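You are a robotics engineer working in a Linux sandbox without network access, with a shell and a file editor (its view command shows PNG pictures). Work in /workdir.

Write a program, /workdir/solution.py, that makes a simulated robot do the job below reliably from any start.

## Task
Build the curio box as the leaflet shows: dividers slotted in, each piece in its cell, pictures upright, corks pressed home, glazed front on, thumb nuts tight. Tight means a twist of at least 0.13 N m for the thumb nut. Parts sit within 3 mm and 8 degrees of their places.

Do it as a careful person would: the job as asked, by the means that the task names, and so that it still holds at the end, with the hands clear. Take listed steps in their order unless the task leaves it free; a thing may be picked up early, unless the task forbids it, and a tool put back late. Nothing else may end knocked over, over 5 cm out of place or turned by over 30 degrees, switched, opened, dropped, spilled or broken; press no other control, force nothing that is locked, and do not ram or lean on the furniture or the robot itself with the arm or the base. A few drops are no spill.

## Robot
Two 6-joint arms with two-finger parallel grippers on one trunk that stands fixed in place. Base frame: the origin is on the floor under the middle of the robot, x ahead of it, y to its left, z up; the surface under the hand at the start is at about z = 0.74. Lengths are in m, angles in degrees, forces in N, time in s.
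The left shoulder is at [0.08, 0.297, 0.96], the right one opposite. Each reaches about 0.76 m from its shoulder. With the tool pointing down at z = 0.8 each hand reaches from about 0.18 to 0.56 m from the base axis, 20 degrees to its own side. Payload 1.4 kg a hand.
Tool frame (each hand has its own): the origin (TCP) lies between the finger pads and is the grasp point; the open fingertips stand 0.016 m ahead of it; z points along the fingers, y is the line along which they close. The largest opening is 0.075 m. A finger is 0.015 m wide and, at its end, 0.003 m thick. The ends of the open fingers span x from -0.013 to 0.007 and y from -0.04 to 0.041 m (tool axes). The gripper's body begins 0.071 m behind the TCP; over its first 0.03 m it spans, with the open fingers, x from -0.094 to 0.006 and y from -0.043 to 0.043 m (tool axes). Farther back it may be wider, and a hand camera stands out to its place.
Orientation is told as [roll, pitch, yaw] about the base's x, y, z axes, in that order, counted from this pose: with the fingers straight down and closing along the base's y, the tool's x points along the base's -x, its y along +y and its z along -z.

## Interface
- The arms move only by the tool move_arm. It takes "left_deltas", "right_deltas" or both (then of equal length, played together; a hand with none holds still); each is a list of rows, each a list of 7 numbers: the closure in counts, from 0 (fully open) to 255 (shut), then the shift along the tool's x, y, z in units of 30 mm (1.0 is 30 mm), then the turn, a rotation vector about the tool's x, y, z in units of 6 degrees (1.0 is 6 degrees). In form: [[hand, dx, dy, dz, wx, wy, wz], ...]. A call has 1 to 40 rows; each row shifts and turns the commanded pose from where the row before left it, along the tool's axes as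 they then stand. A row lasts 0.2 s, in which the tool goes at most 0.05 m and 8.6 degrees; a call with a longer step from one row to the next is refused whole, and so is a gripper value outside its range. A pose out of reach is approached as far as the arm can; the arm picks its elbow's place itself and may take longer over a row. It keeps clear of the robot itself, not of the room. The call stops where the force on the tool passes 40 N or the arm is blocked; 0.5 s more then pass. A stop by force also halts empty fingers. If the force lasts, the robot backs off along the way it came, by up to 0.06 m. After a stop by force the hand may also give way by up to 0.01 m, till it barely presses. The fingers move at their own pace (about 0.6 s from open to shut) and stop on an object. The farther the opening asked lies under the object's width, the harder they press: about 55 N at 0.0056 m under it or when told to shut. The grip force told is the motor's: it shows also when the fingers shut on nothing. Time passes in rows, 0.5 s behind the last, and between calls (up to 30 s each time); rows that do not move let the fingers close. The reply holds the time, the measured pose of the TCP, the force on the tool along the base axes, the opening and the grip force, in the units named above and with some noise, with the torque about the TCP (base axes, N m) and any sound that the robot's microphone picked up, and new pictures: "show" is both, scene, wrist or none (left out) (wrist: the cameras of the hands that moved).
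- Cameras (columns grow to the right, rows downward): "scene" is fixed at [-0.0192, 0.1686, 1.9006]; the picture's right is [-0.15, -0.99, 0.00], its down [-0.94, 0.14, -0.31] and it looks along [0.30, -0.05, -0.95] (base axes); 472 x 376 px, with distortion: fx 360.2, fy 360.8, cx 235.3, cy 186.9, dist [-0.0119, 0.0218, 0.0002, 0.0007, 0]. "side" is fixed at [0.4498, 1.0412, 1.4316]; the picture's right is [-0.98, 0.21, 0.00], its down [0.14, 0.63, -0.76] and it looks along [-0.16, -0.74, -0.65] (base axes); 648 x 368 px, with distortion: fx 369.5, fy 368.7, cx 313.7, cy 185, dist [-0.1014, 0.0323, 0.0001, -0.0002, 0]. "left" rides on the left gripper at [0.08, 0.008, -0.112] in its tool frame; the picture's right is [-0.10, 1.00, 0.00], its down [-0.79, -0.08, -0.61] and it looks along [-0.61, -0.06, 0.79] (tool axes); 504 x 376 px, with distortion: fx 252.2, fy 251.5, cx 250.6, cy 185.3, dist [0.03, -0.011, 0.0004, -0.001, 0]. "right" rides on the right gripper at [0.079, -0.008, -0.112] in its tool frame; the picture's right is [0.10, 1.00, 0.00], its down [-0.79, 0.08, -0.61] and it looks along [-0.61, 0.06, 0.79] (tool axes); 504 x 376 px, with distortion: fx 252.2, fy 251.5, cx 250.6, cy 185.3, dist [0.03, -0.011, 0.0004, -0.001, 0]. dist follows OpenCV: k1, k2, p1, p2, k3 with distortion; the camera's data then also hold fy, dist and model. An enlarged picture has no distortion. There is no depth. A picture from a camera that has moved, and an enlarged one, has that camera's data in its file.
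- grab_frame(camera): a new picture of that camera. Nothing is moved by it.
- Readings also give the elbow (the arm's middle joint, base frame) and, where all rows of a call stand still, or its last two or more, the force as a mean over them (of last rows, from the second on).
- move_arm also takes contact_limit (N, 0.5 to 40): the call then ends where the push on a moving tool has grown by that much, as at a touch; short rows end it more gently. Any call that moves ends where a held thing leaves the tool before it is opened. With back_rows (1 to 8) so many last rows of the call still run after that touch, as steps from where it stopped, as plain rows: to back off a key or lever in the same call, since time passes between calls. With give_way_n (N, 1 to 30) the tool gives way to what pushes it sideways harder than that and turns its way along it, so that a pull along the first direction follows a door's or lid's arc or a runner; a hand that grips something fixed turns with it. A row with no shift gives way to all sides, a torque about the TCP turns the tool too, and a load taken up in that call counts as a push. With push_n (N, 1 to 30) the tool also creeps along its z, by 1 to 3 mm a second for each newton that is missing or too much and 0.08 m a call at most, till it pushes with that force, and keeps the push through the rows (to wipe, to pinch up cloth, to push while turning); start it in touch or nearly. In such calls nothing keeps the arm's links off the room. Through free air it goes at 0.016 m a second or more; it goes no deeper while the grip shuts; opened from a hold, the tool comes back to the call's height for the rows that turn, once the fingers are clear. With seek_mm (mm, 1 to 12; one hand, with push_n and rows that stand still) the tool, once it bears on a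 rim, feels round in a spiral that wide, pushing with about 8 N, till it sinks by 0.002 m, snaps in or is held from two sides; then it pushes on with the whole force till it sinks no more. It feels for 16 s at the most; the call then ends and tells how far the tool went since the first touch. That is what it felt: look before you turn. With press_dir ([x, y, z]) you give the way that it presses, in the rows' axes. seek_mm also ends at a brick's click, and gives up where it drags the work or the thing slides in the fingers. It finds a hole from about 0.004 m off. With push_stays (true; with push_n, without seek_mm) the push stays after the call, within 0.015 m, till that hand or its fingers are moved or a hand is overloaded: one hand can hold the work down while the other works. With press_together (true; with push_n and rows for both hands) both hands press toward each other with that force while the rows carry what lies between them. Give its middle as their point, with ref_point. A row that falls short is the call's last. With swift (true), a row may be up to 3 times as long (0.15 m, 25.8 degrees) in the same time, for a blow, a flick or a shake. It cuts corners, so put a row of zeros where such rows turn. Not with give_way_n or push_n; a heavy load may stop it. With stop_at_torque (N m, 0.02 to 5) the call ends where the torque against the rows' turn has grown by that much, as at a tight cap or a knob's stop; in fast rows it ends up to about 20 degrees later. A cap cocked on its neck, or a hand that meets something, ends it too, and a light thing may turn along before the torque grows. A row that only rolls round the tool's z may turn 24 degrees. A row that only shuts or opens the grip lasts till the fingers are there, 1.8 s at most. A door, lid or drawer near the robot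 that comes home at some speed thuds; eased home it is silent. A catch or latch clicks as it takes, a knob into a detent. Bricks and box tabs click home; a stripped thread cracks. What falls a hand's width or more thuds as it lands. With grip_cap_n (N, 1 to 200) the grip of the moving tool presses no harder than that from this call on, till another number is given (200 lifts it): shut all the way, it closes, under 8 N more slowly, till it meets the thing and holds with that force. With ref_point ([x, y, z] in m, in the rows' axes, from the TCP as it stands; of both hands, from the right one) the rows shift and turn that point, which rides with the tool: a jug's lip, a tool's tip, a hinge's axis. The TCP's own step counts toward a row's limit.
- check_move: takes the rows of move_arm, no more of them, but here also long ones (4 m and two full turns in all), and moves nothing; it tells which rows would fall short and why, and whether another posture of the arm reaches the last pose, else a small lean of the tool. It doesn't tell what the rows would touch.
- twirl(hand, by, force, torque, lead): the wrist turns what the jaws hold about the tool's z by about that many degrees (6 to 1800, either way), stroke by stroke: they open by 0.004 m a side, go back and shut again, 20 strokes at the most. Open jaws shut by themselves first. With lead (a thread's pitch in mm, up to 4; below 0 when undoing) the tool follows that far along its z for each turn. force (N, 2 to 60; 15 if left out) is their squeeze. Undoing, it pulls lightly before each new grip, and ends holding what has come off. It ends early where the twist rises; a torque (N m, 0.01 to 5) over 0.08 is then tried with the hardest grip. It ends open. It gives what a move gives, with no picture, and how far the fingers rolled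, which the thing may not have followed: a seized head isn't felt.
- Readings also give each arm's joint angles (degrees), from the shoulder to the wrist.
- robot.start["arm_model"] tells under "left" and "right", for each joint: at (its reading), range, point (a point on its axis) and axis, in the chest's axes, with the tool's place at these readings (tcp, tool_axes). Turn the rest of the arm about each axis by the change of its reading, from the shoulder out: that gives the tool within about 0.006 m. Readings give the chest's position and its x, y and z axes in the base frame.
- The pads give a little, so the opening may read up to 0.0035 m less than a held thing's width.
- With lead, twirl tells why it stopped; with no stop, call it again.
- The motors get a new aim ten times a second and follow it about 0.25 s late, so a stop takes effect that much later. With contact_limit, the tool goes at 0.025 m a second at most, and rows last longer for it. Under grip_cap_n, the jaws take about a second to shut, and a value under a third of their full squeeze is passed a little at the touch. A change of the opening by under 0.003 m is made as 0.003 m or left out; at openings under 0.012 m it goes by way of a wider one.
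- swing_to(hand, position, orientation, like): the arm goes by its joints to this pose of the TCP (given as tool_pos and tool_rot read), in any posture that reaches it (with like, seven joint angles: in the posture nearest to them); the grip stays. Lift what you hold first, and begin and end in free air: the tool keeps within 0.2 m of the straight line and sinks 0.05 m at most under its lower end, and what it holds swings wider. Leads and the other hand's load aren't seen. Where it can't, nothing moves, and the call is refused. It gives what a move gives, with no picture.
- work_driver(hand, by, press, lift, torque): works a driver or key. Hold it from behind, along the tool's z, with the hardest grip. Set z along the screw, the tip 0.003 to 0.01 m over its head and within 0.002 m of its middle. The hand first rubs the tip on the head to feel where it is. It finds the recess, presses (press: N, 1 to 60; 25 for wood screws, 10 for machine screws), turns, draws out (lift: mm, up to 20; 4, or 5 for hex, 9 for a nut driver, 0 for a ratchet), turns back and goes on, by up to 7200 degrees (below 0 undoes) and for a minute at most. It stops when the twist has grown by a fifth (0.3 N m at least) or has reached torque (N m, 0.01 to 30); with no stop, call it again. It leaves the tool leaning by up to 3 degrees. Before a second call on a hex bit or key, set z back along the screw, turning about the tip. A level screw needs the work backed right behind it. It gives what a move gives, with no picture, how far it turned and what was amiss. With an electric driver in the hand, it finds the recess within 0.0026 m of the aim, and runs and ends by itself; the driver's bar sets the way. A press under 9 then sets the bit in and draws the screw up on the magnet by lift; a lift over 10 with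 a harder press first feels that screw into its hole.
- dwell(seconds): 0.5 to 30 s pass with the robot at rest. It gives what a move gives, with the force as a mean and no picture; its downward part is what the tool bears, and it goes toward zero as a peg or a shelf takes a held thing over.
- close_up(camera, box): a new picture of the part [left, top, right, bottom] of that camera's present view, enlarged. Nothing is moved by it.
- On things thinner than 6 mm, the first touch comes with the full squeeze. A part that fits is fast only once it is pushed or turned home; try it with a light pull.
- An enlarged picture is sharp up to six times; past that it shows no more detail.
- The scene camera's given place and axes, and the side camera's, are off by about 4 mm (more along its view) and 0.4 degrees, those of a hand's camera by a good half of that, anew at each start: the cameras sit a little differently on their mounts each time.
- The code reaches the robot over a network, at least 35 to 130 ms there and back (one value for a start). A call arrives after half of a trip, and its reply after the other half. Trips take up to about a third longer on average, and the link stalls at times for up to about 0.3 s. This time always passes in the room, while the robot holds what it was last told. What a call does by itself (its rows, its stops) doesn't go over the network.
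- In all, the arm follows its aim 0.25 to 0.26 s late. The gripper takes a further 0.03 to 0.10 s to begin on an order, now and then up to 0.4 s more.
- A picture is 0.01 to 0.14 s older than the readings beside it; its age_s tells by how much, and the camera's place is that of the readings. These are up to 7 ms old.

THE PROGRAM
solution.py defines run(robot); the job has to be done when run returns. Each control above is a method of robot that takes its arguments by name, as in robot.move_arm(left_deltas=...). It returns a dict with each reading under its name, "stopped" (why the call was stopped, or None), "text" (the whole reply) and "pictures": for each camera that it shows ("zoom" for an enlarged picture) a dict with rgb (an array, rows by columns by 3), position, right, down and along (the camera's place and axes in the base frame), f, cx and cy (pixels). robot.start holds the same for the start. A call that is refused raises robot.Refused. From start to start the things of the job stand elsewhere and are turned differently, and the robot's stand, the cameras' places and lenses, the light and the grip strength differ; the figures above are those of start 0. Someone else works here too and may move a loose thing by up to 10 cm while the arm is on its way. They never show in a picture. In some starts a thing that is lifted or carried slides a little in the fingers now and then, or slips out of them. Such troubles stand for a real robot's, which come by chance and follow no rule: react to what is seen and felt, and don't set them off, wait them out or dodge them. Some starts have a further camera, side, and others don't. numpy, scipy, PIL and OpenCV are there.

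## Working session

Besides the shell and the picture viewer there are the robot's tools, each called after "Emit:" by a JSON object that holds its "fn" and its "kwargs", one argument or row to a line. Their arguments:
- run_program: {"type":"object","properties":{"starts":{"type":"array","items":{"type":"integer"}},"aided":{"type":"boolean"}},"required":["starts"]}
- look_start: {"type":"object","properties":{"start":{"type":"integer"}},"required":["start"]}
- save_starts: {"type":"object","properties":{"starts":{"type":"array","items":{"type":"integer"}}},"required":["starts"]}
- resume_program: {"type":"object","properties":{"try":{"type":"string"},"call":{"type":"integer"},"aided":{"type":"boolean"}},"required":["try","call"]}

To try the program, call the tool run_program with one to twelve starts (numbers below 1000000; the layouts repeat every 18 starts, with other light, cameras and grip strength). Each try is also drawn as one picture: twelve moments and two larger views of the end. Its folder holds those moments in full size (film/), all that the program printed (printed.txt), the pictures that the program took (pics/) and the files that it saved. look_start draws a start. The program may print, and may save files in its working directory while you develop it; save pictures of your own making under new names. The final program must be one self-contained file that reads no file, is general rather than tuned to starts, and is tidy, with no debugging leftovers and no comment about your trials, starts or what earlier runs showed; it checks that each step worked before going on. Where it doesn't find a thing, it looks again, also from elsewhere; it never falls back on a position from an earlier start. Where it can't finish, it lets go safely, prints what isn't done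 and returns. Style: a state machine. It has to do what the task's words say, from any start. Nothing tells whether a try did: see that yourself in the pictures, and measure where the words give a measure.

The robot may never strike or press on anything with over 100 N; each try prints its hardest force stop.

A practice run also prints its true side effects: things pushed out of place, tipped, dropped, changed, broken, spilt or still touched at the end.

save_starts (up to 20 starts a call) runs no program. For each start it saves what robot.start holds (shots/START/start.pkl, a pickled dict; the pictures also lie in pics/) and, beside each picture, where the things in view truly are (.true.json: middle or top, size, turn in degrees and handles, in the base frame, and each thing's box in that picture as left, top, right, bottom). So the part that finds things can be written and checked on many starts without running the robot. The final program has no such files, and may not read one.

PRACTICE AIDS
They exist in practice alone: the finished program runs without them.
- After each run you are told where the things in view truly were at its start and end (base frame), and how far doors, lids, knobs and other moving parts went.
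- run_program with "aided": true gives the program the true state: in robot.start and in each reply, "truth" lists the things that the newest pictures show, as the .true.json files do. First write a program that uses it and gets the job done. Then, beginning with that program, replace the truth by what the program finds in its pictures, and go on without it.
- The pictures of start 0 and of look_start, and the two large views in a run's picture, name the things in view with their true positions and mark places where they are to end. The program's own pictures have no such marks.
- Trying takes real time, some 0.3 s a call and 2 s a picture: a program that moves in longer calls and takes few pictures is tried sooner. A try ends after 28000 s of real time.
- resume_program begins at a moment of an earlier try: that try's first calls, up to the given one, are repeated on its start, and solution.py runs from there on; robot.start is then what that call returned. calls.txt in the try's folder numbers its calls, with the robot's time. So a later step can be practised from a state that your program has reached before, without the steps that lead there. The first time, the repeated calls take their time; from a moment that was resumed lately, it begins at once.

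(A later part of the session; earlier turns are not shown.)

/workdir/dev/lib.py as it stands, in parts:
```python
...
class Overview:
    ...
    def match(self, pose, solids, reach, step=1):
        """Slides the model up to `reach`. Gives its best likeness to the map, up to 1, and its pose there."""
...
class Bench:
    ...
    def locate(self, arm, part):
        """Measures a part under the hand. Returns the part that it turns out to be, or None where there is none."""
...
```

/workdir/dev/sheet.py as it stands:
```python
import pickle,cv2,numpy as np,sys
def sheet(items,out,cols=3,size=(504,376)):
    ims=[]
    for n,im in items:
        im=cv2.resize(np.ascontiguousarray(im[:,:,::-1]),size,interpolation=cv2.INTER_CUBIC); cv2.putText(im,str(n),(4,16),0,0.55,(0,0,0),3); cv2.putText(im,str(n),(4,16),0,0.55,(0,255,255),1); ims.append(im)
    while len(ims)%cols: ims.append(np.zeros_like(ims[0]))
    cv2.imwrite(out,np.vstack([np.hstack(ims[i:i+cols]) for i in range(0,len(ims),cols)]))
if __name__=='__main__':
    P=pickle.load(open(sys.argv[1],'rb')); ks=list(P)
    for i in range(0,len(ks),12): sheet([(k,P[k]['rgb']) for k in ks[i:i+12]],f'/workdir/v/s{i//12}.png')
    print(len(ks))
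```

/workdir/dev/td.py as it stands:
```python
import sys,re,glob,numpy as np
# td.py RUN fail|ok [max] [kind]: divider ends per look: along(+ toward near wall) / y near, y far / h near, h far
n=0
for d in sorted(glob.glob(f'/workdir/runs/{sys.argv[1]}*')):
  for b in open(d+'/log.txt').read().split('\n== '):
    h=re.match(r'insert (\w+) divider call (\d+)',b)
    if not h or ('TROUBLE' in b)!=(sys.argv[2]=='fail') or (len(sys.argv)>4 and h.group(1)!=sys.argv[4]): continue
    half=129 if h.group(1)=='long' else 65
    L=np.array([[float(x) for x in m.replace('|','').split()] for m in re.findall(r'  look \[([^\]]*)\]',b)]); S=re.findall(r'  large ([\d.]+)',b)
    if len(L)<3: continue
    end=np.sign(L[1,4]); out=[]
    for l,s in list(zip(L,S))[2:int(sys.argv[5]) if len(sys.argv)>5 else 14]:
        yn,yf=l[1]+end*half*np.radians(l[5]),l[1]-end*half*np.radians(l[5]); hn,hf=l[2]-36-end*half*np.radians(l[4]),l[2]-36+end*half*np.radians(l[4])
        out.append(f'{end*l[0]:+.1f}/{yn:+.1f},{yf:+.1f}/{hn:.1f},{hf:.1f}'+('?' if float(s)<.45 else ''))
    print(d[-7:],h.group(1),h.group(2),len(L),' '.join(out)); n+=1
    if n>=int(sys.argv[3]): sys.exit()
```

```bash
cd /workdir; grep -h "locate watch\|read {" runs/050*/log.txt | cut -c1-150 | head -60; grep -v "head pan" runs/050_start47/log.txt | tail -24 | cut -c1-200; ls runs/050_start67/k | grep locate; cd dev; python3 - <<'E'
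import glob,cv2,numpy as np
fs=[sorted(glob.glob(f'/workdir/runs/050_start{s}/k/*locate.jpg'))[0] for s in (69,67)]
cv2.imwrite('/workdir/v/a.png',np.hstack([cv2.resize(cv2.imread(f),None,fx=1.5,fy=1.5) for f in fs])); print(fs)
E
```

```text
  locate watch block {watch block: 0.46, bee block: 0.11, fish block: 0.27} [6.7 -4.5 0.0 | 0.0 0.0 0.0]
  locate watch block {watch block: 0.65, bee block: 0.10, fish block: 0.23} [-8.9 -16.0 0.0 | 0.0 0.0 0.0]
  read {watch block: 0.35, bee block: 0.39, fish block: 0.47} [-2.0 -21.6 0.0 | 0.0 0.0 -84.0]
  locate watch block {watch block: 0.70, bee block: 0.22, fish block: 0.40} [-15.0 -15.0 0.0 | 0.0 0.0 0.0]
  read {watch block: 0.31, bee block: 0.51, fish block: 0.37} [-12.8 -12.3 0.0 | 0.0 0.0 -84.0]
  locate watch block {watch block: -0.03, bee block: 0.93, fish block: 0.83} [0.3 17.5 0.0 | 0.0 0.0 0.0]
  read {watch block: 0.44, bee block: 0.53, fish block: 0.47} [4.7 12.0 0.0 | 0.0 0.0 174.0]
  locate watch block {watch block: 0.67, bee block: 0.00, fish block: 0.18} [-0.8 -2.0 0.0 | 0.0 0.0 0.0]
  read {watch block: 0.89, bee block: 0.34, fish block: 0.42} [0.5 -2.0 0.0 | 0.0 0.0 0.0]
  locate watch block {watch block: 0.66, bee block: -0.01, fish block: 0.15} [0.0 0.0 0.0 | 0.0 0.0 0.0]
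  read {watch block: 0.79, bee block: 0.41, fish block: 0.64} [1.3 1.2 0.0 | 0.0 0.0 0.0]
  read {bee block: 0.91, fish block: 0.47} [2.7 4.8 0.0 | 0.0 0.0 -6.0]
  read {bee block: 0.92, fish block: 0.43} [-2.0 1.8 0.0 | 0.0 0.0 0.0]
  read {fish block: 0.92} [-1.8 1.2 0.0 | 0.0 0.0 0.0]
  read {fish block: 0.91} [-1.5 -1.2 0.0 | 0.0 0.0 0.0]
  locate watch block {watch block: 0.74, bee block: -0.00, fish block: 0.17} [-3.3 -0.3 0.0 | 0.0 0.0 0.0]
  read {watch block: 0.89, bee block: 0.37, fish block: 0.44} [-2.1 -2.8 0.0 | 0.0 0.0 0.0]
  locate watch block {watch block: 0.65, bee block: 0.03, fish block: 0.22} [-1.5 0.0 0.0 | 0.0 0.0 0.0]
  read {watch block: 0.93, bee block: 0.33, fish block: 0.51} [-0.2 0.0 0.0 | 0.0 0.0 0.0]
  read {bee block: 0.89, fish block: 0.48} [-0.6 -1.4 0.0 | 0.0 0.0 0.0]
  read {bee block: 0.93, fish block: 0.46} [-1.5 1.5 0.0 | 0.0 0.0 0.0]
  read {fish block: 0.88} [1.9 -2.5 0.0 | 0.0 0.0 0.0]
  read {fish block: 0.66} [0.0 0.0 0.0 | 0.0 0.0 0.0]
  locate watch block {watch block: 0.67, bee block: 0.14, fish block: 0.24} [-2.4 -4.1 0.0 | 0.0 0.0 0.0]
  read {watch block: 0.89, bee block: 0.24, fish block: 0.51} [-1.2 -1.6 0.0 | 0.0 0.0 0.0]
  locate watch block {watch block: -0.05, bee block: 0.04, fish block: 0.04} [5.5 20.5 0.0 | 0.0 0.0 0.0]
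  locate watch block {watch block: 0.60, bee block: 0.08, fish block: 0.26} [-0.7 -2.0 0.0 | 0.0 0.0 0.0]
  read {watch block: 0.87, bee block: 0.36, fish block: 0.37} [-0.7 -0.8 0.0 | 0.0 0.0 0.0]
  locate watch block {watch block: 0.66, bee block: 0.02, fish block: 0.19} [-1.3 -0.8 0.0 | 0.0 0.0 0.0]
  read {watch block: 0.84, bee block: 0.32, fish block: 0.57} [-1.3 0.5 0.0 | 0.0 0.0 0.0]
  read {bee block: 0.80, fish block: 0.53} [-2.0 0.8 0.0 | 0.0 0.0 0.0]
  read {fish block: 0.69} [-1.3 -1.6 0.0 | 0.0 0.0 6.0]
  read {fish block: 0.71} [0.0 0.0 0.0 | 0.0 0.0 0.0]
  locate watch block {watch block: 0.72, bee block: -0.03, fish block: 0.16} [1.8 1.2 0.0 | 0.0 0.0 0.0]
  read {watch block: 0.88, bee block: 0.29, fish block: 0.29} [-4.5 -0.1 0.0 | 0.0 0.0 0.0]
  locate watch block {watch block: 0.67, bee block: 0.06, fish block: 0.25} [0.0 0.0 0.0 | 0.0 0.0 0.0]
  read {watch block: 0.90, bee block: 0.42, fish block: 0.47} [0.0 -1.3 0.0 | 0.0 0.0 0.0]
  read {bee block: 0.88, fish block: 0.46} [0.5 2.7 0.0 | 0.0 0.0 0.0]
  read {bee block: 0.93, fish block: 0.57} [4.9 2.1 0.0 | 0.0 0.0 0.0]
  read {bee block: 0.76, fish block: 0.48} [-1.5 1.2 0.0 | 0.0 0.0 0.0]
  read {fish block: 0.88} [0.8 2.5 0.0 | 0.0 0.0 0.0]
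  locate watch block {watch block: 0.67, bee block: 0.01, fish block: 0.22} [-5.8 -18.3 0.0 | 0.0 0.0 0.0]
  read {watch block: 0.31, bee block: 0.49, fish block: 0.39} [-12.7 -12.7 0.0 | -0.0 -0.0 -174.0]
  locate watch block {watch block: 0.68, bee block: -0.01, fish block: 0.21} [-7.2 -18.8 0.0 | 0.0 0.0 0.0]
  read {watch block: 0.34, bee block: 0.49, fish block: 0.45} [-8.1 -22.7 0.0 | 0.0 0.0 6.0]
  locate watch block {watch block: 0.68, bee block: -0.00, fish block: 0.22} [-5.8 -18.3 0.0 | 0.0 0.0 0.0]
  read {watch block: 0.33, bee block: 0.50, fish block: 0.43} [-6.8 -20.9 0.0 | 0.0 0.0 6.0]
  locate watch block {watch block: 0.69, bee block: 0.00, fish block: 0.22} [-4.4 -17.8 0.0 | 0.0 0.0 0.0]
  read {watch block: 0.36, bee block: 0.49, fish block: 0.46} [-6.7 -20.5 0.0 | 0.0 0.0 6.0]
  locate watch block {watch block: 0.69, bee block: -0.00, fish block: 0.22} [-5.8 -18.3 0.0 | 0.0 0.0 0.0]
  read {watch block: 0.36, bee block: 0.47, fish block: 0.48} [-6.8 -20.9 0.0 | 0.0 0.0 6.0]
  locate watch block {watch block: 0.68, bee block: -0.00, fish block: 0.22} [-5.8 -18.3 0.0 | 0.0 0.0 0.0]
  read {watch block: 0.38, bee block: 0.48, fish block: 0.47} [-7.9 -22.3 0.0 | 0.0 0.0 6.0]
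  locate watch block {watch block: 0.74, bee block: 0.10, fish block: 0.24} [0.0 0.0 0.0 | 0.0 0.0 0.0]
  read {watch block: 0.85, bee block: 0.34, fish block: 0.63} [1.2 0.0 0.0 | 0.0 0.0 0.0]
  locate watch block {watch block: 0.70, bee block: 0.01, fish block: 0.21} [-1.8 2.8 0.0 | 0.0 0.0 0.0]
  read {watch block: 0.84, bee block: 0.51, fish block: 0.51} [-0.6 1.5 0.0 | 0.0 0.0 0.0]
  read {bee block: 0.92, fish block: 0.59} [0.5 1.4 0.0 | 0.0 0.0 6.0]
  read {fish block: 0.84} [0.7 -3.3 0.0 | 0.0 0.0 0.0]
  locate watch block {watch block: 0.47, bee block: 0.10, fish block: 0.25} [-0.8 15.0 0.0 | 0.0 0.0 0.0]
  close 0.13 109 [-3.8 0.7 1.3 | 0.0 -0.0 -0.2]
== choose watch block call 739 t 842 cpu 237 mem 250
  route [328.5 -247.5] (10.86 stage right 10.00 1.91 -0.00 [360.0 -60.0])
== approach watch block call 740 t 842 cpu 238 mem 250
  locate watch block {watch block: -0.03, bee block: 0.93, fish block: 0.83} [0.3 17.5 0.0 | 0.0 0.0 0.0]
    kept k/0743_locate
  read {watch block: 0.44, bee block: 0.53, fish block: 0.47} [4.7 12.0 0.0 | 0.0 0.0 174.0]
  hover 0.16 73 [-0.0 -0.9 0.0 | -0.0 0.0 0.0]
    kept k/0744_hover
    kept k/0745_close
  close 0.19 120 [-3.6 -0.1 -1.0 | 0.0 0.0 1.2]
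== choose watch block call 745 t 847 cpu 238 mem 250
  route [162.4 -451.6] None
== survey watch block call 746 t 847 cpu 238 mem 250
find_case 0.84 0.72 [1.1 -0.1 -0.0 | -0.0 -0.0 0.0] [-0.0 0.0 -0.0 | -0.0 -0.0 0.0]
assign 19 () [0.7 1.0 1.0]
== choose watch block call 755 t 851 cpu 279 mem 250
  route [166.8 -442.1] None
== survey watch block call 756 t 851 cpu 279 mem 250
find_case 0.84 0.72 [1.1 -0.1 -0.0 | -0.0 -0.0 -0.0] [0.0 -0.0 -0.0 | -0.0 -0.0 -0.0]
assign 18 () [0.7 1.0 1.0]
== choose watch block call 764 t 851 cpu 321 mem 250
  route [163.7 -425.3] None
== finish watch block call 765 t 851 cpu 321 mem 250
0439_locate.jpg
0439_locate.pkl
['/workdir/runs/050_start69/k/0713_locate.jpg', '/workdir/runs/050_start67/k/0439_locate.jpg']
```

View /workdir/v/a.png

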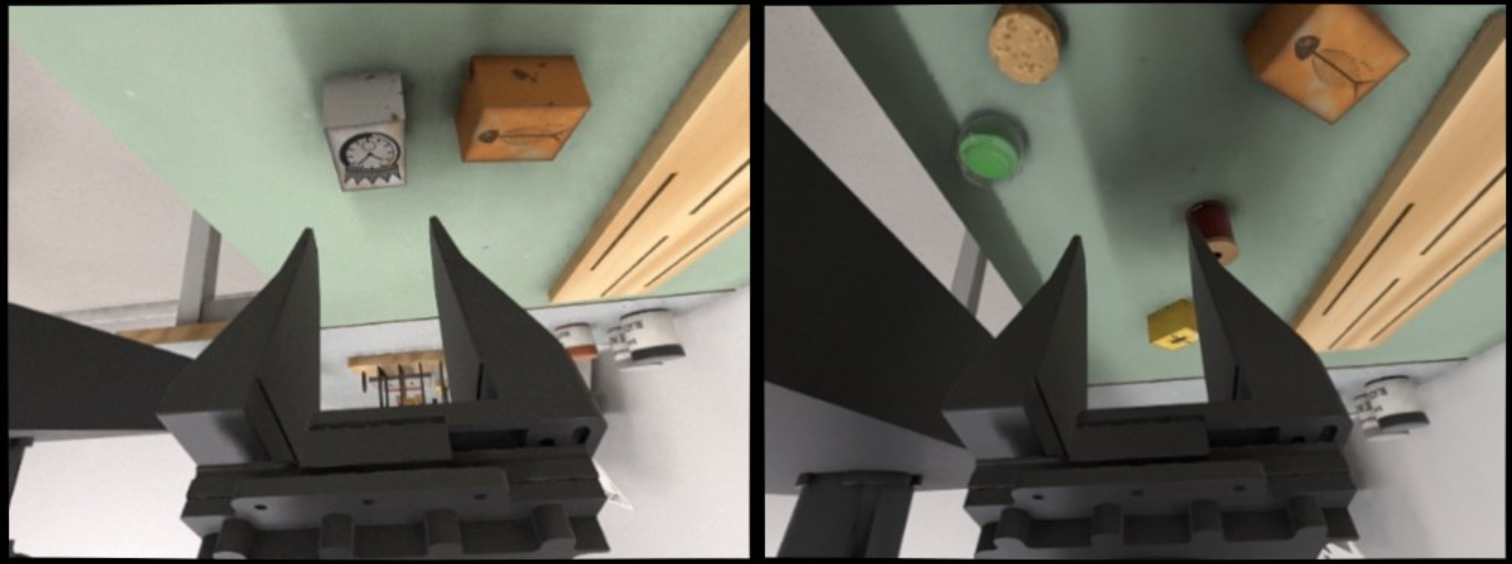

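```bash
cd /workdir; grep -v "head pan" runs/050_start58/log.txt | awk '/^== approach green jar/{f=1} f' | head -75 | cut -c1-170
```

```text
== approach green jar call 537 t 531 cpu 50 mem 247
  locate green jar {green jar: 0.65} [-10.5 -4.4 0.0 | 0.0 0.0 0.0]
  hover 0.26 69 [3.2 3.5 0.2 | -0.0 0.0 -0.0]
    kept k/0541_hover
    kept k/0542_close
  close 0.27 169 [-0.9 -2.1 2.4 | -0.0 -0.0 0.0]
== grip green jar call 542 t 542 cpu 50 mem 247
  at grip [1.4 0.2 0.4 | -0.2 0.4 -0.1] [-2.0 1.1 0.9]
  shut 0.00 36.70 [1.2 -0.8 0.4 | -0.2 0.3 -0.2] [-0.8 -0.2 0.4]
TROUBLE green jar the jaws haven't shut on it
== recover green jar call 546 t 548 cpu 50 mem 247
== survey green jar call 548 t 554 cpu 50 mem 247
find_case 0.83 0.88 [0.8 0.8 -0.0 | 0.1 -0.0 -0.2] [-0.2 -0.3 -0.0 | 0.1 -0.0 -0.2]
assign 13 () [0.8 0.9 0.9]
== choose green jar call 564 t 554 cpu 53 mem 258
  route [564.0 -333.0] (8.57 insert right 40.00 -5.00 0.00 [553.9 39.6])
== approach green jar call 565 t 554 cpu 54 mem 258
  locate green jar {green jar: 0.67} [-6.0 -3.0 0.0 | 0.0 0.0 0.0]
  hover 0.38 66 [5.4 4.0 0.2 | -0.0 0.0 0.0]
    kept k/0568_hover
    kept k/0569_close
  close 0.35 169 [1.9 0.6 1.8 | 0.0 0.0 0.0]
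== grip green jar call 569 t 567 cpu 54 mem 258
  at grip [0.8 0.1 1.2 | 0.1 0.1 -0.1] [0.7 -0.1 -0.6]
  shut 26.00 39.00 [-0.5 0.8 1.6 | -0.1 0.1 -0.5] [-1.4 -0.4 -0.2]
    kept k/0576_close
  held 0.35 137 [1.4 -0.8 -2.8 | -0.2 -0.1 0.2] ideal [1.8 -0.8 -4.5 | -0.2 -0.1 0.2]
    kept k/0579_close
  held 0.35 135 [-0.7 -0.9 0.5 | -0.2 0.1 0.2] ideal [-0.3 -0.9 -1.1 | -0.2 0.0 0.2]
== insert green jar call 579 t 575 cpu 54 mem 258
  over [-1.0 -1.8 0.6 | 0.3 -0.0 0.1] (0.83 468)
    kept k/0583_close
  in hand 0.44 [1.6 -0.9 -3.2 | -0.3 0.1 0.3]
  look [-4.8 -0.2 65.2 | -0.0 0.5 0.4] (0.84 468) [-1.5 -2.0 -0.1]
  look [2.0 -2.0 21.2 | 0.0 0.2 -0.1] (0.89 399) [-4.2 -4.3 0.7]
  look [0.8 0.1 9.7 | 0.3 0.1 0.3] (0.78 345) [5.0 4.1 -1.2]
  look [-0.7 2.2 9.0 | 0.2 0.0 -0.3] (0.79 348) [-3.4 -2.4 0.0]
  look [-0.0 1.6 10.8 | -0.1 0.0 -0.0] (0.79 362) [0.8 0.6 0.1]
  look [-1.2 -1.3 9.4 | -0.2 0.2 0.1] (0.78 348) [-1.2 -1.0 1.4]
  look [-0.4 -0.1 11.0 | 0.1 -0.1 -0.1] (0.78 356) [-0.8 -1.7 1.2]
  look [-0.3 1.3 3.9 | 0.6 -0.2 -0.1] (0.72 293) [-1.2 -1.6 1.8]
  look [-0.5 4.1 3.8 | 0.9 -0.6 -0.0] (0.72 259) [0.5 0.6 1.2]
  look [2.8 0.2 11.3 | 0.3 -0.2 -0.3] (0.81 357) [-1.0 -1.1 0.5]
  look [-1.0 0.1 9.6 | -0.1 -0.0 0.3] (0.76 353) [-0.8 -1.0 1.7]
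  look [-0.3 0.8 9.9 | 0.2 -0.1 0.2] (0.75 350) [0.5 -1.9 0.5]
  look [1.1 -0.1 9.5 | -0.1 -0.1 -0.0] (0.79 344) [-3.2 -2.7 1.6]
  look [0.8 0.5 3.9 | 0.1 -0.1 -0.1] (0.74 304) [0.4 -0.3 1.3]
  look [0.8 2.8 3.8 | 0.8 -0.8 -0.3] (0.73 247) [2.5 2.0 -0.8]
  look [-0.8 -0.7 8.1 | -0.3 0.3 -0.0] (0.76 341) [5.4 5.8 -1.0]
  look [-1.3 -2.3 7.6 | -0.3 0.0 -0.0] (0.76 334) [4.0 4.0 -1.2]
  look [-1.2 -1.1 10.4 | 0.3 -0.1 0.1] (0.77 349) [-5.1 -5.1 1.0]
  look [-1.1 -0.6 9.0 | -0.3 0.0 -0.1] (0.79 349) [-2.5 -3.5 1.3]
  look [-0.3 1.1 10.1 | 0.4 -0.0 0.1] (0.79 350) [0.2 0.4 0.3]
  look [-1.4 0.4 11.6 | 0.1 -0.0 -0.1] (0.81 367) [4.7 3.5 -1.0]
  look [-1.3 1.8 11.4 | 0.2 -0.1 0.1] (0.79 368) [0.8 -0.1 0.8]
  look [-1.2 3.4 3.9 | 0.5 -0.1 0.1] (0.74 305) [-1.6 -1.5 1.9]
  look [-1.8 5.3 3.8 | 0.9 -0.4 0.0] (0.76 270) [-1.6 -1.3 1.6]
  look [1.2 -1.3 5.9 | -0.6 0.1 -0.2] (0.74 319) [-0.4 -1.2 -0.5]
  look [-0.2 -1.4 9.4 | 0.0 -0.1 0.1] (0.78 344) [-4.2 -4.5 -0.5]
  look [-0.2 -1.0 10.5 | 0.1 -0.1 -0.0] (0.77 350) [-0.7 -0.8 1.2]
  look [-0.3 0.8 4.0 | 0.5 -0.3 0.0] (0.72 281) [1.5 1.2 0.5]
  look [-1.2 2.4 3.8 | 0.9 -0.7 -0.1] (0.76 221) [-1.9 -1.7 0.3]
  look [-0.5 2.1 13.0 | 0.4 0.0 0.1] (0.80 374) [0.9 1.6 -0.2]
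  look [-0.1 1.1 11.1 | 0.0 -0.0 -0.1] (0.81 360) [-0.6 -2.9 1.0]
  look [0.1 2.3 3.9 | 0.4 -0.1 -0.0] (0.74 303) [-1.5 -1.3 0.8]
  look [0.1 3.6 3.7 | 0.6 -0.8 -0.3] (0.73 263) [-2.8 -2.9 1.5]
  look [2.8 -1.1 8.8 | 0.1 -0.4 -0.4] (0.78 334) [-0.9 0.1 0.5]
  look [0.2 -0.5 9.7 | -0.2 0.3 0.2] (0.78 352) [-2.7 -3.4 2.1]
  look [1.8 1.7 9.8 | 0.5 -0.1 0.1] (0.79 350) [0.4 0.5 1.0]
  look [1.6 1.0 11.3 | 0.1 0.0 0.0] (0.83 361) [2.9 1.2 0.3]
  look [0.5 -1.7 7.6 | -0.2 -0.0 0.2] (0.74 332) [0.4 -0.5 0.2]
  look [1.4 0.4 11.6 | 0.0 -0.0 -0.0] (0.81 364) [1.9 2.0 0.9]
  look [2.3 -0.4 7.5 | 0.0 0.2 0.1] (0.76 328) [-4.8 -6.3 0.4]
  look [2.3 0.5 4.1 | 0.2 0.1 0.1] (0.76 307) [1.2 -0.2 0.8]
  look [0.8 2.8 3.9 | 0.9 -0.2 -0.0] (0.75 297) [0.5 -0.1 1.3]
```

```bash
cd /workdir; grep -v "head pan" runs/050_start60/log.txt | awk '/^== approach blue jar/{f=1} f' | head -70 | cut -c1-170;  grep -v "head pan" runs/050_start54/log.txt | grep -B32 -m1 TROUBLE | cut -c1-170
```

```text
== approach blue jar call 321 t 309 cpu 32 mem 247
  locate blue jar {blue jar: 0.91, red jar: 0.09, green jar: -0.01} [1.5 -3.0 0.0 | 0.0 0.0 0.0]
  hover 0.68 56 [-0.4 0.8 0.1 | -0.0 -0.0 -0.0]
  close 0.92 171 [0.1 1.8 1.1 | -0.0 0.1 0.0]
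== grip blue jar call 326 t 321 cpu 32 mem 247
  at grip [1.0 -0.3 1.1 | -0.0 -0.3 -0.2] [-4.6 7.0 1.6]
  shut 26.80 36.50 [2.5 -0.1 2.7 | -0.1 -0.1 -0.5] [0.4 -0.5 -0.9]
  held 0.93 135 [0.1 0.1 -0.8 | 1.1 0.1 -0.7] ideal [-2.4 0.2 -3.5 | 1.1 0.1 -0.7]
  held 0.92 133 [-0.2 -0.2 -0.1 | 0.1 -0.0 -0.1] ideal [-2.6 0.0 -3.6 | 1.2 0.1 -0.7]
== insert blue jar call 335 t 328 cpu 33 mem 247
  over [0.4 1.7 -0.4 | -0.2 0.2 -0.1] (0.84 553)
  in hand 0.89 [0.2 0.1 0.0 | -0.1 0.0 0.0]
  look [-3.6 0.4 61.1 | 0.3 0.3 -0.8] (0.84 553) [1.0 -0.5 -0.3]
  look [-1.7 -1.7 18.6 | -0.2 -0.2 -0.2] (0.84 445) [-1.9 -0.5 1.7]
  look [0.1 -0.4 9.5 | 0.2 0.2 0.2] (0.83 399) [0.8 0.0 -0.1]
  look [0.6 -1.5 2.4 | -0.1 0.2 0.2] (0.82 376) [0.5 0.0 1.6]
  look [0.6 -1.6 2.3 | -0.4 0.2 0.3] (0.83 376) [-5.5 0.0 11.9]
  look [0.6 -1.6 2.2 | -0.6 0.4 0.3] (0.82 375) [-6.6 -1.4 16.9]
  look [0.6 -1.6 2.1 | -0.7 0.3 0.4] (0.83 375) [-11.6 0.5 23.1]
  look [1.6 -0.5 10.3 | -0.1 0.1 0.3] (0.83 390) [-1.7 -0.2 2.1]
  look [0.5 1.1 9.4 | 0.1 0.0 -0.3] (0.83 389) [-4.8 -0.5 1.6]
  look [1.7 -0.5 9.9 | 0.1 0.2 0.0] (0.82 391) [-1.0 -0.7 1.0]
  look [1.4 -1.2 8.9 | -0.3 -0.1 0.1] (0.83 385) [0.7 0.6 0.9]
  look [0.4 0.2 9.3 | -0.1 -0.2 -0.1] (0.84 391) [0.0 0.2 1.8]
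  look [0.6 -1.0 2.5 | -0.4 -0.3 -0.0] (0.83 367) [-2.9 -0.5 5.9]
  look [0.8 -1.4 2.3 | -0.6 -0.1 0.0] (0.83 368) [-7.0 0.3 13.8]
  look [0.7 -1.5 2.2 | -0.6 0.1 0.0] (0.83 370) [-7.6 0.4 16.2]
  look [0.7 -1.5 2.2 | -0.7 0.2 0.0] (0.83 375) [-8.6 -0.1 19.6]
  look [-0.4 -0.1 10.0 | -0.1 -0.1 -0.1] (0.83 395) [-0.1 -0.3 -0.2]
  look [0.3 -1.3 2.5 | -0.6 -0.2 -0.1] (0.83 373) [-0.8 -0.7 1.2]
  look [0.4 -1.7 2.4 | -0.8 -0.3 0.1] (0.84 373) [-3.7 -0.4 12.7]
  look [0.4 -1.7 2.3 | -0.7 -0.2 0.1] (0.84 373) [-8.0 0.3 18.1]
  look [0.4 -1.8 2.2 | -0.8 0.1 0.1] (0.83 375) [-9.4 -0.4 22.9]
  look [0.9 -0.7 10.7 | -0.0 -0.1 -0.1] (0.83 399) [0.1 -1.1 1.3]
  look [0.5 -0.9 10.2 | 0.1 0.0 -0.1] (0.83 398) [0.5 -2.0 2.7]
  look [0.6 -0.5 8.7 | -0.1 -0.1 0.1] (0.84 392) [2.2 -0.1 0.7]
  look [-0.1 -0.2 9.0 | -0.2 0.2 0.1] (0.84 394) [-0.2 -1.1 0.8]
  look [1.4 -1.9 11.8 | 0.1 0.1 0.0] (0.85 400) [0.3 -0.4 1.7]
  look [0.1 -1.0 8.6 | -0.1 -0.2 -0.1] (0.83 392) [-0.4 1.0 3.0]
  look [0.3 -1.7 2.5 | -0.4 -0.2 -0.2] (0.83 373) [-0.2 -0.8 3.8]
  look [0.3 -1.8 2.3 | -0.6 -0.0 -0.1] (0.84 374) [-5.9 -0.3 13.2]
  look [0.3 -1.8 2.3 | -0.7 -0.2 -0.1] (0.84 371) [-8.7 0.6 18.9]
  look [0.3 -1.8 2.2 | -0.7 -0.0 -0.0] (0.83 372) [-8.6 -0.8 21.2]
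  look [0.5 -0.3 9.4 | -0.2 -0.1 -0.2] (0.83 391) [2.0 0.0 -0.4]
  look [0.3 1.6 9.7 | 0.0 0.0 0.3] (0.83 392) [-0.2 -1.2 0.7]
  look [0.1 0.7 8.9 | 0.1 -0.1 -0.3] (0.82 389) [-0.9 0.3 1.1]
  look [0.6 -0.8 2.5 | -0.4 -0.2 -0.3] (0.83 366) [-1.6 -1.0 3.4]
  look [0.6 -1.6 2.3 | -0.8 -0.1 -0.2] (0.84 373) [-5.1 0.1 11.7]
  look [0.6 -1.6 2.2 | -0.8 0.1 -0.2] (0.83 372) [-5.7 0.1 17.6]
  look [0.6 -1.6 2.2 | -1.0 0.1 -0.1] (0.83 373) [-10.5 -0.6 22.6]
  look [2.1 -0.1 9.4 | 0.0 0.0 -0.3] (0.82 383) [-1.5 -0.5 -1.0]
  look [2.3 -0.9 4.7 | -0.2 -0.1 -0.3] (0.83 373) [-1.8 -1.4 7.3]
  look [5.3 -2.0 4.7 | -0.6 -0.8 0.0] (0.83 359) [-1.7 -0.7 7.0]
  look [-0.4 -0.3 9.5 | -0.2 -0.1 0.0] (0.85 393) [0.0 -0.9 1.5]
  look [-1.8 -0.0 9.3 | 0.2 -0.2 -0.2] (0.85 407) [0.6 -0.9 1.9]
  look [-1.0 -1.3 2.5 | -0.2 -0.3 -0.1] (0.81 375) [0.5 0.2 3.0]
  look [-0.9 -1.6 2.3 | -0.7 0.0 -0.1] (0.83 375) [-6.1 -0.8 13.8]
  look [-0.9 -1.6 2.2 | -0.8 0.1 -0.1] (0.84 374) [-7.6 0.7 18.1]
  look [-0.9 -1.7 2.2 | -0.9 0.1 0.0] (0.83 375) [-9.4 0.3 21.5]
TROUBLE blue jar it doesn't go in
== recover blue jar call 456 t 458 cpu 39 mem 247
find_case 0.81 0.80 [0.7 -1.2 -0.0 | -0.0 0.0 0.2] [-0.2 -0.0 -0.0 | -0.0 0.0 0.2]
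== insert blue jar call 460 t 462 cpu 40 mem 247
  over [0.5 0.6 -0.6 | -0.0 0.3 0.2] (0.84 524)
  in hand 0.93 [0.3 -0.0 -0.0 | -0.8 0.0 0.5]
  look [3.8 -0.9 64.9 | -0.2 0.3 0.2] (0.84 524) [0.3 -0.6 0.5]
  look [3.5 -2.5 21.5 | -0.5 0.0 -0.2] (0.84 426) [-0.5 -0.1 1.0]
  look [-0.0 -0.2 9.4 | -0.2 0.1 0.4] (0.84 399) [-3.5 -0.2 2.0]
  look [0.3 -0.6 2.4 | -0.4 0.0 0.4] (0.83 377) [-1.2 -1.0 2.1]
  look [0.5 -1.7 2.3 | -1.1 -0.0 0.3] (0.83 376) [-4.5 -1.2 12.7]
  over [2.0 0.5 0.5 | 0.3 -0.3 0.0] (0.76 554)
    kept k/0589_close
  in hand 0.09 [-1.7 0.1 -1.3 | 0.0 0.1 0.0]
  look [3.4 -2.3 63.7 | -0.1 0.5 0.2] (0.75 554) [0.4 0.7 -0.5]
  look [4.1 1.3 21.0 | 0.5 0.3 -0.0] (0.69 442) [0.8 0.0 -0.1]
  look [-0.2 -0.3 8.1 | -0.0 -0.4 -0.1] (0.70 430) [0.9 -2.5 0.3]
  look [-0.6 -0.4 2.3 | -0.1 -0.4 -0.1] (0.72 424) [-0.3 -0.4 2.5]
  look [-0.8 -0.2 2.3 | -0.1 -0.3 -0.1] (0.70 428) [-1.3 -0.2 1.8]
  look [0.3 0.1 8.1 | -0.1 -0.1 0.0] (0.73 457) [2.2 -2.7 0.9]
  look [0.6 0.5 2.2 | -0.1 -0.1 0.0] (0.75 462) [-0.2 -0.7 3.1]
  look [0.2 0.7 2.2 | -0.1 -0.0 -0.1] (0.75 458) [0.9 0.1 2.3]
  look [-1.0 -0.5 8.2 | -0.0 -0.2 -0.2] (0.71 427) [-1.2 1.4 0.5]
  look [-1.4 0.7 8.3 | -0.1 -0.2 -0.1] (0.71 428) [-0.1 0.5 0.9]
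  look [-0.3 -0.4 8.0 | -0.0 0.1 0.1] (0.72 465) [-0.8 -0.2 0.0]
  look [-0.5 0.1 8.0 | 0.2 0.0 0.1] (0.73 463) [0.5 -0.1 0.8]
  look [-1.0 0.0 2.3 | 0.1 -0.0 0.2] (0.71 431) [-0.1 -0.8 2.8]
  look [-1.4 0.2 2.3 | -0.1 0.1 0.1] (0.72 429) [1.1 -0.8 1.1]
  look [0.2 -0.3 9.0 | 0.1 -0.0 -0.1] (0.73 466) [0.5 -0.4 0.7]
  look [-0.4 -0.6 2.2 | -0.0 0.1 -0.1] (0.75 462) [-0.5 0.0 3.6]
  look [-0.5 -0.4 2.2 | -0.0 0.1 -0.2] (0.74 464) [-0.4 0.2 2.2]
  look [0.5 1.1 8.6 | -0.0 0.1 0.1] (0.73 464) [-0.3 0.2 1.1]
  look [-0.6 0.6 2.2 | -0.1 0.2 0.2] (0.72 459) [-2.5 1.4 3.3]
  look [-1.0 0.9 2.3 | -0.2 0.3 0.2] (0.73 460) [-0.7 0.4 2.6]
  look [1.3 0.8 8.8 | 0.2 -0.0 -0.1] (0.73 468) [0.0 -1.5 -0.3]
  look [1.4 -0.2 8.0 | -0.3 0.2 0.0] (0.73 467) [-3.0 2.7 1.9]
  look [1.7 0.3 2.2 | -0.2 0.1 0.0] (0.73 463) [0.3 -1.1 3.4]
  look [1.4 0.4 2.3 | -0.1 0.0 -0.1] (0.75 461) [-0.9 -0.9 3.1]
  look [-1.6 0.5 8.2 | -0.1 -0.1 0.3] (0.71 427) [0.0 -0.4 0.5]
  look [-1.7 -0.5 8.9 | -0.1 -0.0 -0.0] (0.69 428) [-0.3 -0.7 0.6]
  look [-1.9 0.1 8.1 | 0.0 0.2 -0.1] (0.69 429) [-1.3 0.3 1.1]
  look [-2.4 -0.6 2.3 | -0.0 0.2 -0.1] (0.71 424) [-0.5 -0.2 3.0]
  look [-2.8 -0.2 2.3 | -0.1 0.3 -0.1] (0.69 424) [-1.1 0.1 1.7]
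TROUBLE cork it doesn't go in
```

```bash
cd /workdir; grep -v "head pan" runs/050_start54/log.txt | grep -B46 -m1 TROUBLE | head -15 | cut -c1-170; cd dev; ls ../runs/050_start54/k/*.jpg | head -8 | xargs -n1 basename | tr '\n' ' '; python3 - <<'E'
import glob,cv2,numpy as np,sys,os
from sheet import sheet
fs=[f'/workdir/runs/050_start58/k/{n}.jpg' for n in ('0541_hover','0542_close','0576_close')]+sorted(glob.glob('/workdir/runs/050_start54/k/058*.jpg'))[:3]
sheet([(os.path.basename(f)[:-4],cv2.imread(f)[...,::-1]) for f in fs],'/workdir/v/a.png',cols=3)
E
```

```text
== approach cork call 570 t 633 cpu 53 mem 247
  locate cork {cork: 0.74} [-3.0 3.0 0.0 | 0.0 0.0 0.0]
  hover 0.35 34 [0.2 -2.4 0.0 | 0.0 -0.0 -0.0]
    kept k/0573_hover
    kept k/0574_close
  close 0.22 64 [-2.7 -1.5 -0.2 | -0.0 0.0 -0.0]
== grip cork call 574 t 637 cpu 53 mem 247
  at grip [0.3 0.9 1.2 | -0.3 0.1 -0.1] [0.4 -0.3 0.4]
  shut 23.40 34.70 [-0.7 -0.5 1.5 | 0.1 -0.1 0.0] [0.6 -0.8 -0.3]
    kept k/0582_close
  held 0.18 57 [1.8 0.5 1.2 | 0.0 -0.0 0.0] ideal [2.5 0.5 -0.3 | 0.0 0.1 0.0]
    kept k/0585_close
  held 0.07 55 [2.0 0.2 1.1 | -0.0 0.0 -0.0] ideal [2.7 0.2 -0.4 | -0.0 0.1 -0.0]
== insert cork call 585 t 646 cpu 53 mem 247
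  over [2.0 0.5 0.5 | 0.3 -0.3 0.0] (0.76 554)
0051_search.jpg 0055_search.jpg 0058_search.jpg 0061_search.jpg 0065_search.jpg 0068_search.jpg 0072_search.jpg 0075_search.jpg 
```

View /workdir/v/a.png

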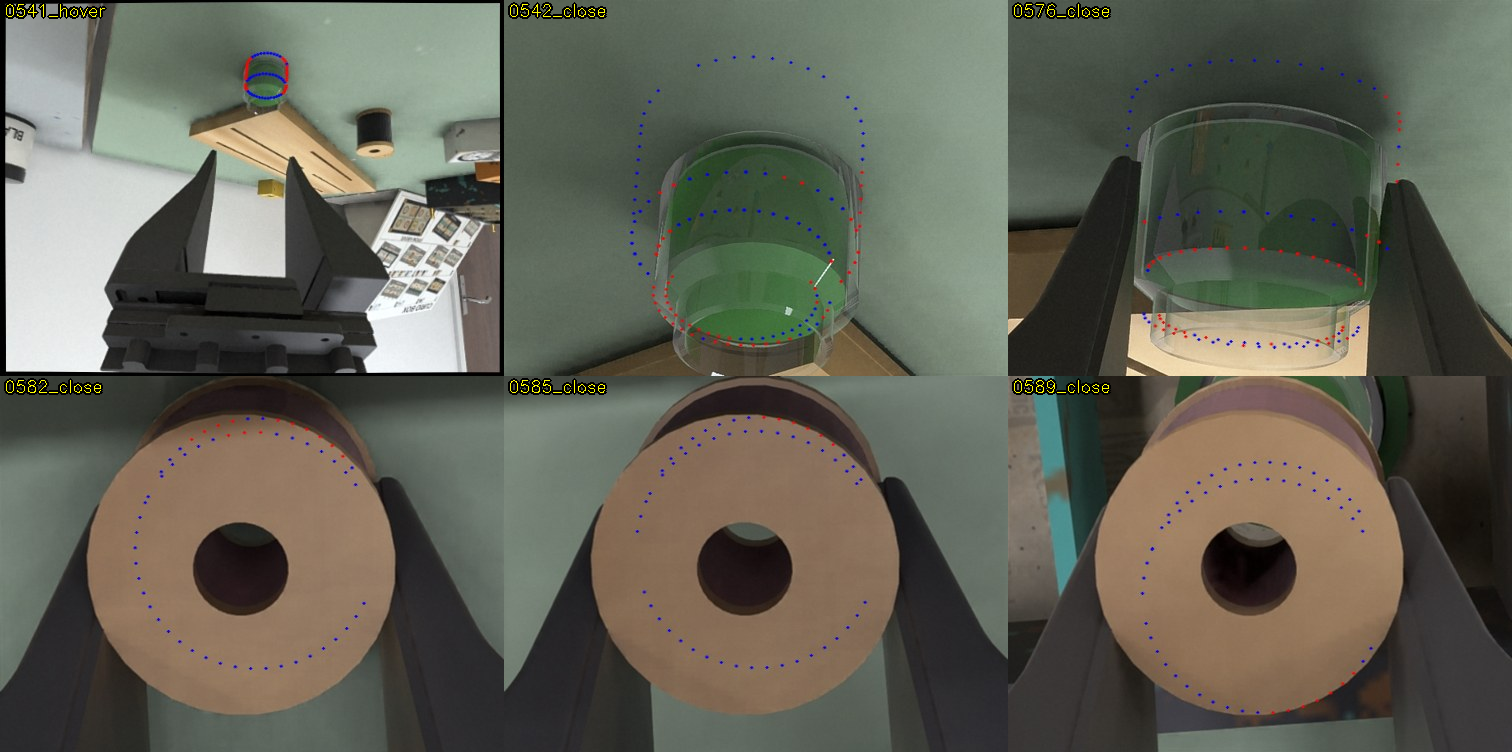

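```bash
cd /workdir; cat > dev/t88.py <<'E'
import re,glob,sys,collections,numpy as np
S=collections.defaultdict(list)
for d in sorted(sum((glob.glob(f'/workdir/runs/{r}*') for r in sys.argv[1:]),[])):
    B=open(d+'/log.txt').read().split('\n== ')
    for b,nx in zip(B,B[1:]):
        h=re.match(r'approach (.*?) call (\d+)',b)
        if not h or 'divider' in h.group(1): continue
        g=lambda k,t: (re.findall(k+r' ([\d.]+)',t) or [np.nan])
        S[h.group(1) if 'jar' in h.group(1) or 'block' in h.group(1) else h.group(1).split()[-1]].append((float(g('hover',b)[0]),float(g('close',b)[0]),float(g('held',nx)[-1]),d[-11:]+':'+h.group(2)))
for k,v in S.items():
    a=np.array([x[:3] for x in v]); print(k,len(v),*[np.nanpercentile(a[:,i],[5,20,50]).round(2) for i in range(3)])
    print('    ',' '.join('%s(%.2f %.2f %.2f)'%(x[3],*x[:3]) for x in v if x[1]<.6 or x[2]<.55))
E
python3 dev/t88.py 050 043; ls runs/050_start54/pics | head -8
```

```text
blue jar 28 [0.43 0.5  0.62] [0.48 0.77 0.84] [0.8  0.84 0.88]
     043_start34:488(0.48 0.51 nan) 043_start34:512(0.59 0.47 0.27) 050_start67:304(0.30 0.40 0.85)
red jar 22 [0.53 0.58 0.65] [0.77 0.8  0.86] [0.63 0.85 0.88]
     
green jar 26 [0.28 0.47 0.54] [0.29 0.75 0.82] [0.39 0.8  0.86]
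     050_start58:537(0.26 0.27 nan) 050_start58:565(0.38 0.35 0.35) 050_start67:411(0.86 0.55 0.86) 050_start67:457(0.19 0.22 0.36)
cork 58 [0.59 0.66 0.76] [0.81 0.86 0.89] [0.58 0.67 0.74]
     043_start25:1056(0.66 0.77 0.28) 050_start54:570(0.35 0.22 0.07)
reel 36 [0.67 0.73 0.82] [0.81 0.93 0.97] [0.92 0.96 0.99]
     
watch block 44 [0.19 0.4  0.46] [0.28 0.57 0.8 ] [0.95 0.97 0.99]
     043_start20:790(0.46 0.58 1.00) 043_start21:1050(0.42 0.51 0.98) 043_start35:946(0.25 0.44 nan) 043_start35:998(0.37 0.57 nan) 050_start47:734(0.09 0.13 nan) 050_start47:740(0.16 0.19 nan) 050_start66:806(0.42 0.51 1.00)
bee block 22 [0.51 0.56 0.62] [0.76 0.83 0.96] [0.95 0.96 0.99]
     
fish block 21 [0.48 0.54 0.65] [0.9  0.94 0.96] [0.94 0.97 0.99]
     
front 13 [0.85 0.89 0.9 ] [nan nan nan] [nan nan nan]
     
nut 47 [0.54 0.6  0.7 ] [0.72 0.76 0.78] [0.65 0.72 0.76]
     043_start27:1999(0.81 0.79 0.28) 050_start61:2168(0.60 0.55 nan)
000_left.json
000_left.png
000_right.json
000_right.png
000_scene.json
000_scene.png
000_side.json
000_side.png
numpy/lib/_nanfunctions_impl.py:1406: RuntimeWarning: All-NaN slice encountered
  return _nanquantile_unchecked(
```

```bash
cd /workdir; grep -v "head pan" runs/050_start57/log.txt | grep -v "^  look\|^  large\|surprise\|fingers\|view" | cut -c1-170 | sed -n '1,80p'; python3 dev/td.py 050_start57 fail 2 short 40 | fold -w 230
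```

```text
== survey long divider call 0 t 0 cpu 0 mem 105
find_case 0.85 0.81 [0.0 -2.3 -2.3 | 0.0 0.0 -1.7] [0.0 -2.3 -2.3 | 0.0 0.0 -1.7]
leaflet ((0.82 186 [590.9 -10.0]) (1.00 175 [588.7 56.7]) (0.72 133 [589.1 78.6]))
assign 15 () [0.7 0.8 0.9]
== calibrate long divider call 13 t 8 cpu 3 mem 233
calibrated [5.1 -0.9 0.0 | 0.0 0.0 0.3] [-10.9 -8.4 3.8 34.1 -27.4 18.5 0.3 0.5 8.1 8.5 1.3 -0.8 11.1 2.4 3.0 -1.3 -0.4 -1.1 -1.0 -1.4] [-4.1 1.3 13.4 18.4 -6.0 18.5 0.5 
== choose long divider call 46 t 91 cpu 6 mem 233
  route [641.7 -340.8] None
  shift (2.65 [15.0 6.9 0.0 | 0.0 0.0 24.0] 0.00)
== approach short divider call 47 t 91 cpu 10 mem 233
  rack (0.86) 324 [4.6 0.8 1.2 | 0.0 -0.0 -0.2] home [4.6 0.8 1.2 | 0.0 -0.0 -0.2]
  hover 1.00 74 [0.0 -0.1 0.2 | 0.0 0.0 -0.1]
== shift short divider call 50 t 101 cpu 11 mem 233
  at grip [-2.2 -0.5 -0.4 | 0.3 0.0 0.0] [-9.7 -0.6 1.4]
  shut 2.10 56.00 [-1.8 0.3 -2.0 | -0.0 -0.1 0.0] [0.5 -1.0 -0.5]
  rack truth (([645.0 -341.0 22.0] 0) ([611.0 -261.0 22.0] 0) ([611.0 -421.0 22.0] 0) ([577.0 -342.0 22.0] 0))
  shifted [-0.3 0.9 -2.8 | -0.1 0.1 0.5] [-0.5 2.3 2.1] 2.10 (([650.0 -337.0 22.0] 0) ([589.0 -274.0 22.0] 0) ([647.0 -423.0 22.0] 0) ([587.0 -362.0 23.0] 1))
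  rack (0.43 0.64) 283 [2.8 1.7 1.3 | 0.0 -0.0 -2.4] home [15.5 10.2 1.3 | 0.0 -0.0 21.4]
  rack truth (([650.0 -337.0 22.0] 0) ([589.0 -274.0 22.0] 0) ([647.0 -423.0 22.0] 0) ([585.0 -363.0 23.0] 6))
== choose short divider call 71 t 120 cpu 11 mem 233
  route [649.5 -343.9] (8.06 insert right 48.00 -8.17 4.00 [450.6 36.5])
== approach long divider call 72 t 120 cpu 11 mem 233
  rack (0.77) 359 [-1.2 -1.2 2.7 | -0.0 0.0 0.1] home [14.8 8.7 3.9 | -0.0 0.0 21.4]
  hover 0.90 106 [0.0 0.1 -0.1 | -0.0 0.0 -0.2]
== grip long divider call 75 t 124 cpu 11 mem 233
  at grip [-0.7 0.2 -0.8 | -0.0 -0.2 0.1] [0.0 0.2 0.8]
  shut 2.10 55.90 [0.6 -0.8 0.5 | 0.2 -0.2 -0.1] [-3.0 -0.3 -0.5]
  rack (0.90) 188 [-13.1 2.2 3.7 | -0.0 -0.0 -0.8] home [1.8 5.9 7.7 | -0.1 -0.0 20.6]
== insert long divider call 81 t 131 cpu 11 mem 233
  over [-0.5 1.1 0.6 | -0.2 -0.0 -0.2] (0.84 382)
helper 38 0.84
== check long divider call 147 t 183 cpu 20 mem 233
  offset 0.84 69 [-0.0 0.2 0.4 | -0.0 0.3 0.2] (0.83 506)
  true ([-1.0 -0.1 24.0] tilt 0 yaw -180.00 (0.75 0.78) case [0.2 2.4 0.0 | 0.0 0.0 0.4])
== choose long divider call 148 t 183 cpu 20 mem 233
  route [585.1 -268.0] (5.69 insert right 30.00 -38.00 0.00 [458.9 100.0])
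  route [642.1 -417.5] (7.95 insert right 40.00 -39.57 4.00 [458.9 100.0])
  route [581.8 -354.9] (5.09 insert right 30.00 -38.00 0.00 [458.9 100.0])
== approach short divider call 149 t 183 cpu 21 mem 233
  rack (0.77) 207 [0.8 -5.3 2.1 | 0.0 0.0 0.2] home [4.4 1.2 9.8 | -0.1 -0.0 20.8]
  hover 0.98 65 [-0.0 -0.2 -0.0 | 0.0 0.0 0.4]
== grip short divider call 153 t 195 cpu 21 mem 233
  at grip [-1.0 0.0 -0.1 | -0.0 -0.2 -0.1] [-2.5 0.6 -0.3]
  shut 1.80 56.00 [-1.6 1.8 -0.1 | -0.4 -0.2 0.3] [-0.2 -0.4 0.8]
  rack (0.79) 182 [-2.6 0.5 -0.5 | -0.0 0.0 0.4] home [1.8 0.7 9.3 | -0.1 0.0 21.1]
== insert short divider call 162 t 204 cpu 21 mem 233
  over [-1.1 -0.5 0.8 | 0.2 0.1 0.1] (0.88 683)
helper 11 0.84
    kept k/0169_large
    kept k/0173_large
    kept k/0177_large
    kept k/0181_large
    kept k/0185_large
    kept k/0189_large
    kept k/0193_large
    kept k/0197_large
    kept k/0201_large
    kept k/0205_large
    kept k/0209_large
    kept k/0213_large
    kept k/0217_large
    kept k/0222_large
    kept k/0226_large
    kept k/0230_large
    kept k/0234_large
    kept k/0238_large
    kept k/0242_large
    kept k/0246_large
    kept k/0250_large
    kept k/0254_large
    kept k/0258_large
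    kept k/0262_large
    kept k/0267_large
    kept k/0271_large
    kept k/0275_large
    kept k/0279_large
    kept k/0283_large
    kept k/0287_large
    kept k/0291_large
    kept k/0295_large
start57 short 162 35 +7.6/+1.1,+1.3/9.2,14.8? +0.9/-0.3,+0.1/3.7,9.1? -2.4/+0.5,+0.7/8.5,13.7? +14.5/-0.0,-1.6/12.9,-1.3? -8.1/-1.3,+0.3/8.6,13.6? +1.4/-0.9,-1.1/5.6,11.8? -0.9/+2.8,+2.6/9.2,16.6? -0.8/+3.6,+4.0/8.6,17.4? -0.9/+4.
1,+4.5/8.2,18.0? -1.0/+4.9,+5.1/8.2,18.2? -1.1/+5.4,+5.6/8.3,18.5? -0.2/-0.8,-0.6/1.4,7.6? +0.9/-0.4,-0.4/4.7,10.5? -0.7/+1.8,+2.0/9.4,15.8? +0.0/+2.5,+2.5/8.7,16.5? -0.3/+3.0,+2.8/8.9,16.1? -0.4/+2.9,+3.3/9.0,16.4? -0.4/+1.4,+1.6
/9.5,15.9? -0.3/+2.5,+2.7/8.4,17.4? -0.7/+3.6,+4.0/7.9,18.1? -1.1/+4.6,+5.6/7.6,18.8? -1.6/+5.2,+6.4/8.0,18.6? -1.8/+5.4,+5.8/9.0,17.2? -1.4/+2.5,+2.1/9.6,16.0? -1.3/+2.8,+2.6/9.0,16.8? -6.8/+2.9,+2.9/12.4,10.2? -1.3/+2.9,+2.3/9.0
,13.8? -0.9/+2.8,+2.4/7.2,15.4? -1.0/+2.6,+2.0/8.6,13.8? -0.5/+3.2,+2.6/6.4,16.0? -0.2/+3.9,+3.7/5.9,16.7? -0.2/+4.3,+4.3/5.6,16.8? -0.3/+5.1,+5.1/5.7,16.5?
start57 short 313 16 -1.1/-1.6,-1.4/4.2,10.6? -7.4/+2.3,+1.7/2.2,22.8? +0.5/+0.4,-0.0/1.4,7.2? +0.3/-0.4,-0.6/3.2,9.4? +0.5/-0.6,-0.8/-5.3,1.1? +2.1/-0.2,-0.4/-11.2,-4.8? +2.0/+0.5,+0.9/-9.5,-5.7? +1.3/+0.8,+1.2/-11.9,-8.7? +1.3/+
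0.8,+1.2/-12.0,-8.6? +0.9/+0.7,+1.3/-12.2,-8.4? +0.8/+0.7,+1.1/-12.2,-8.4? +0.4/+0.8,+1.2/-12.0,-8.6? +0.1/+0.8,+1.2/-12.0,-8.4? +0.7/+0.5,+0.9/-11.9,-8.7?
```

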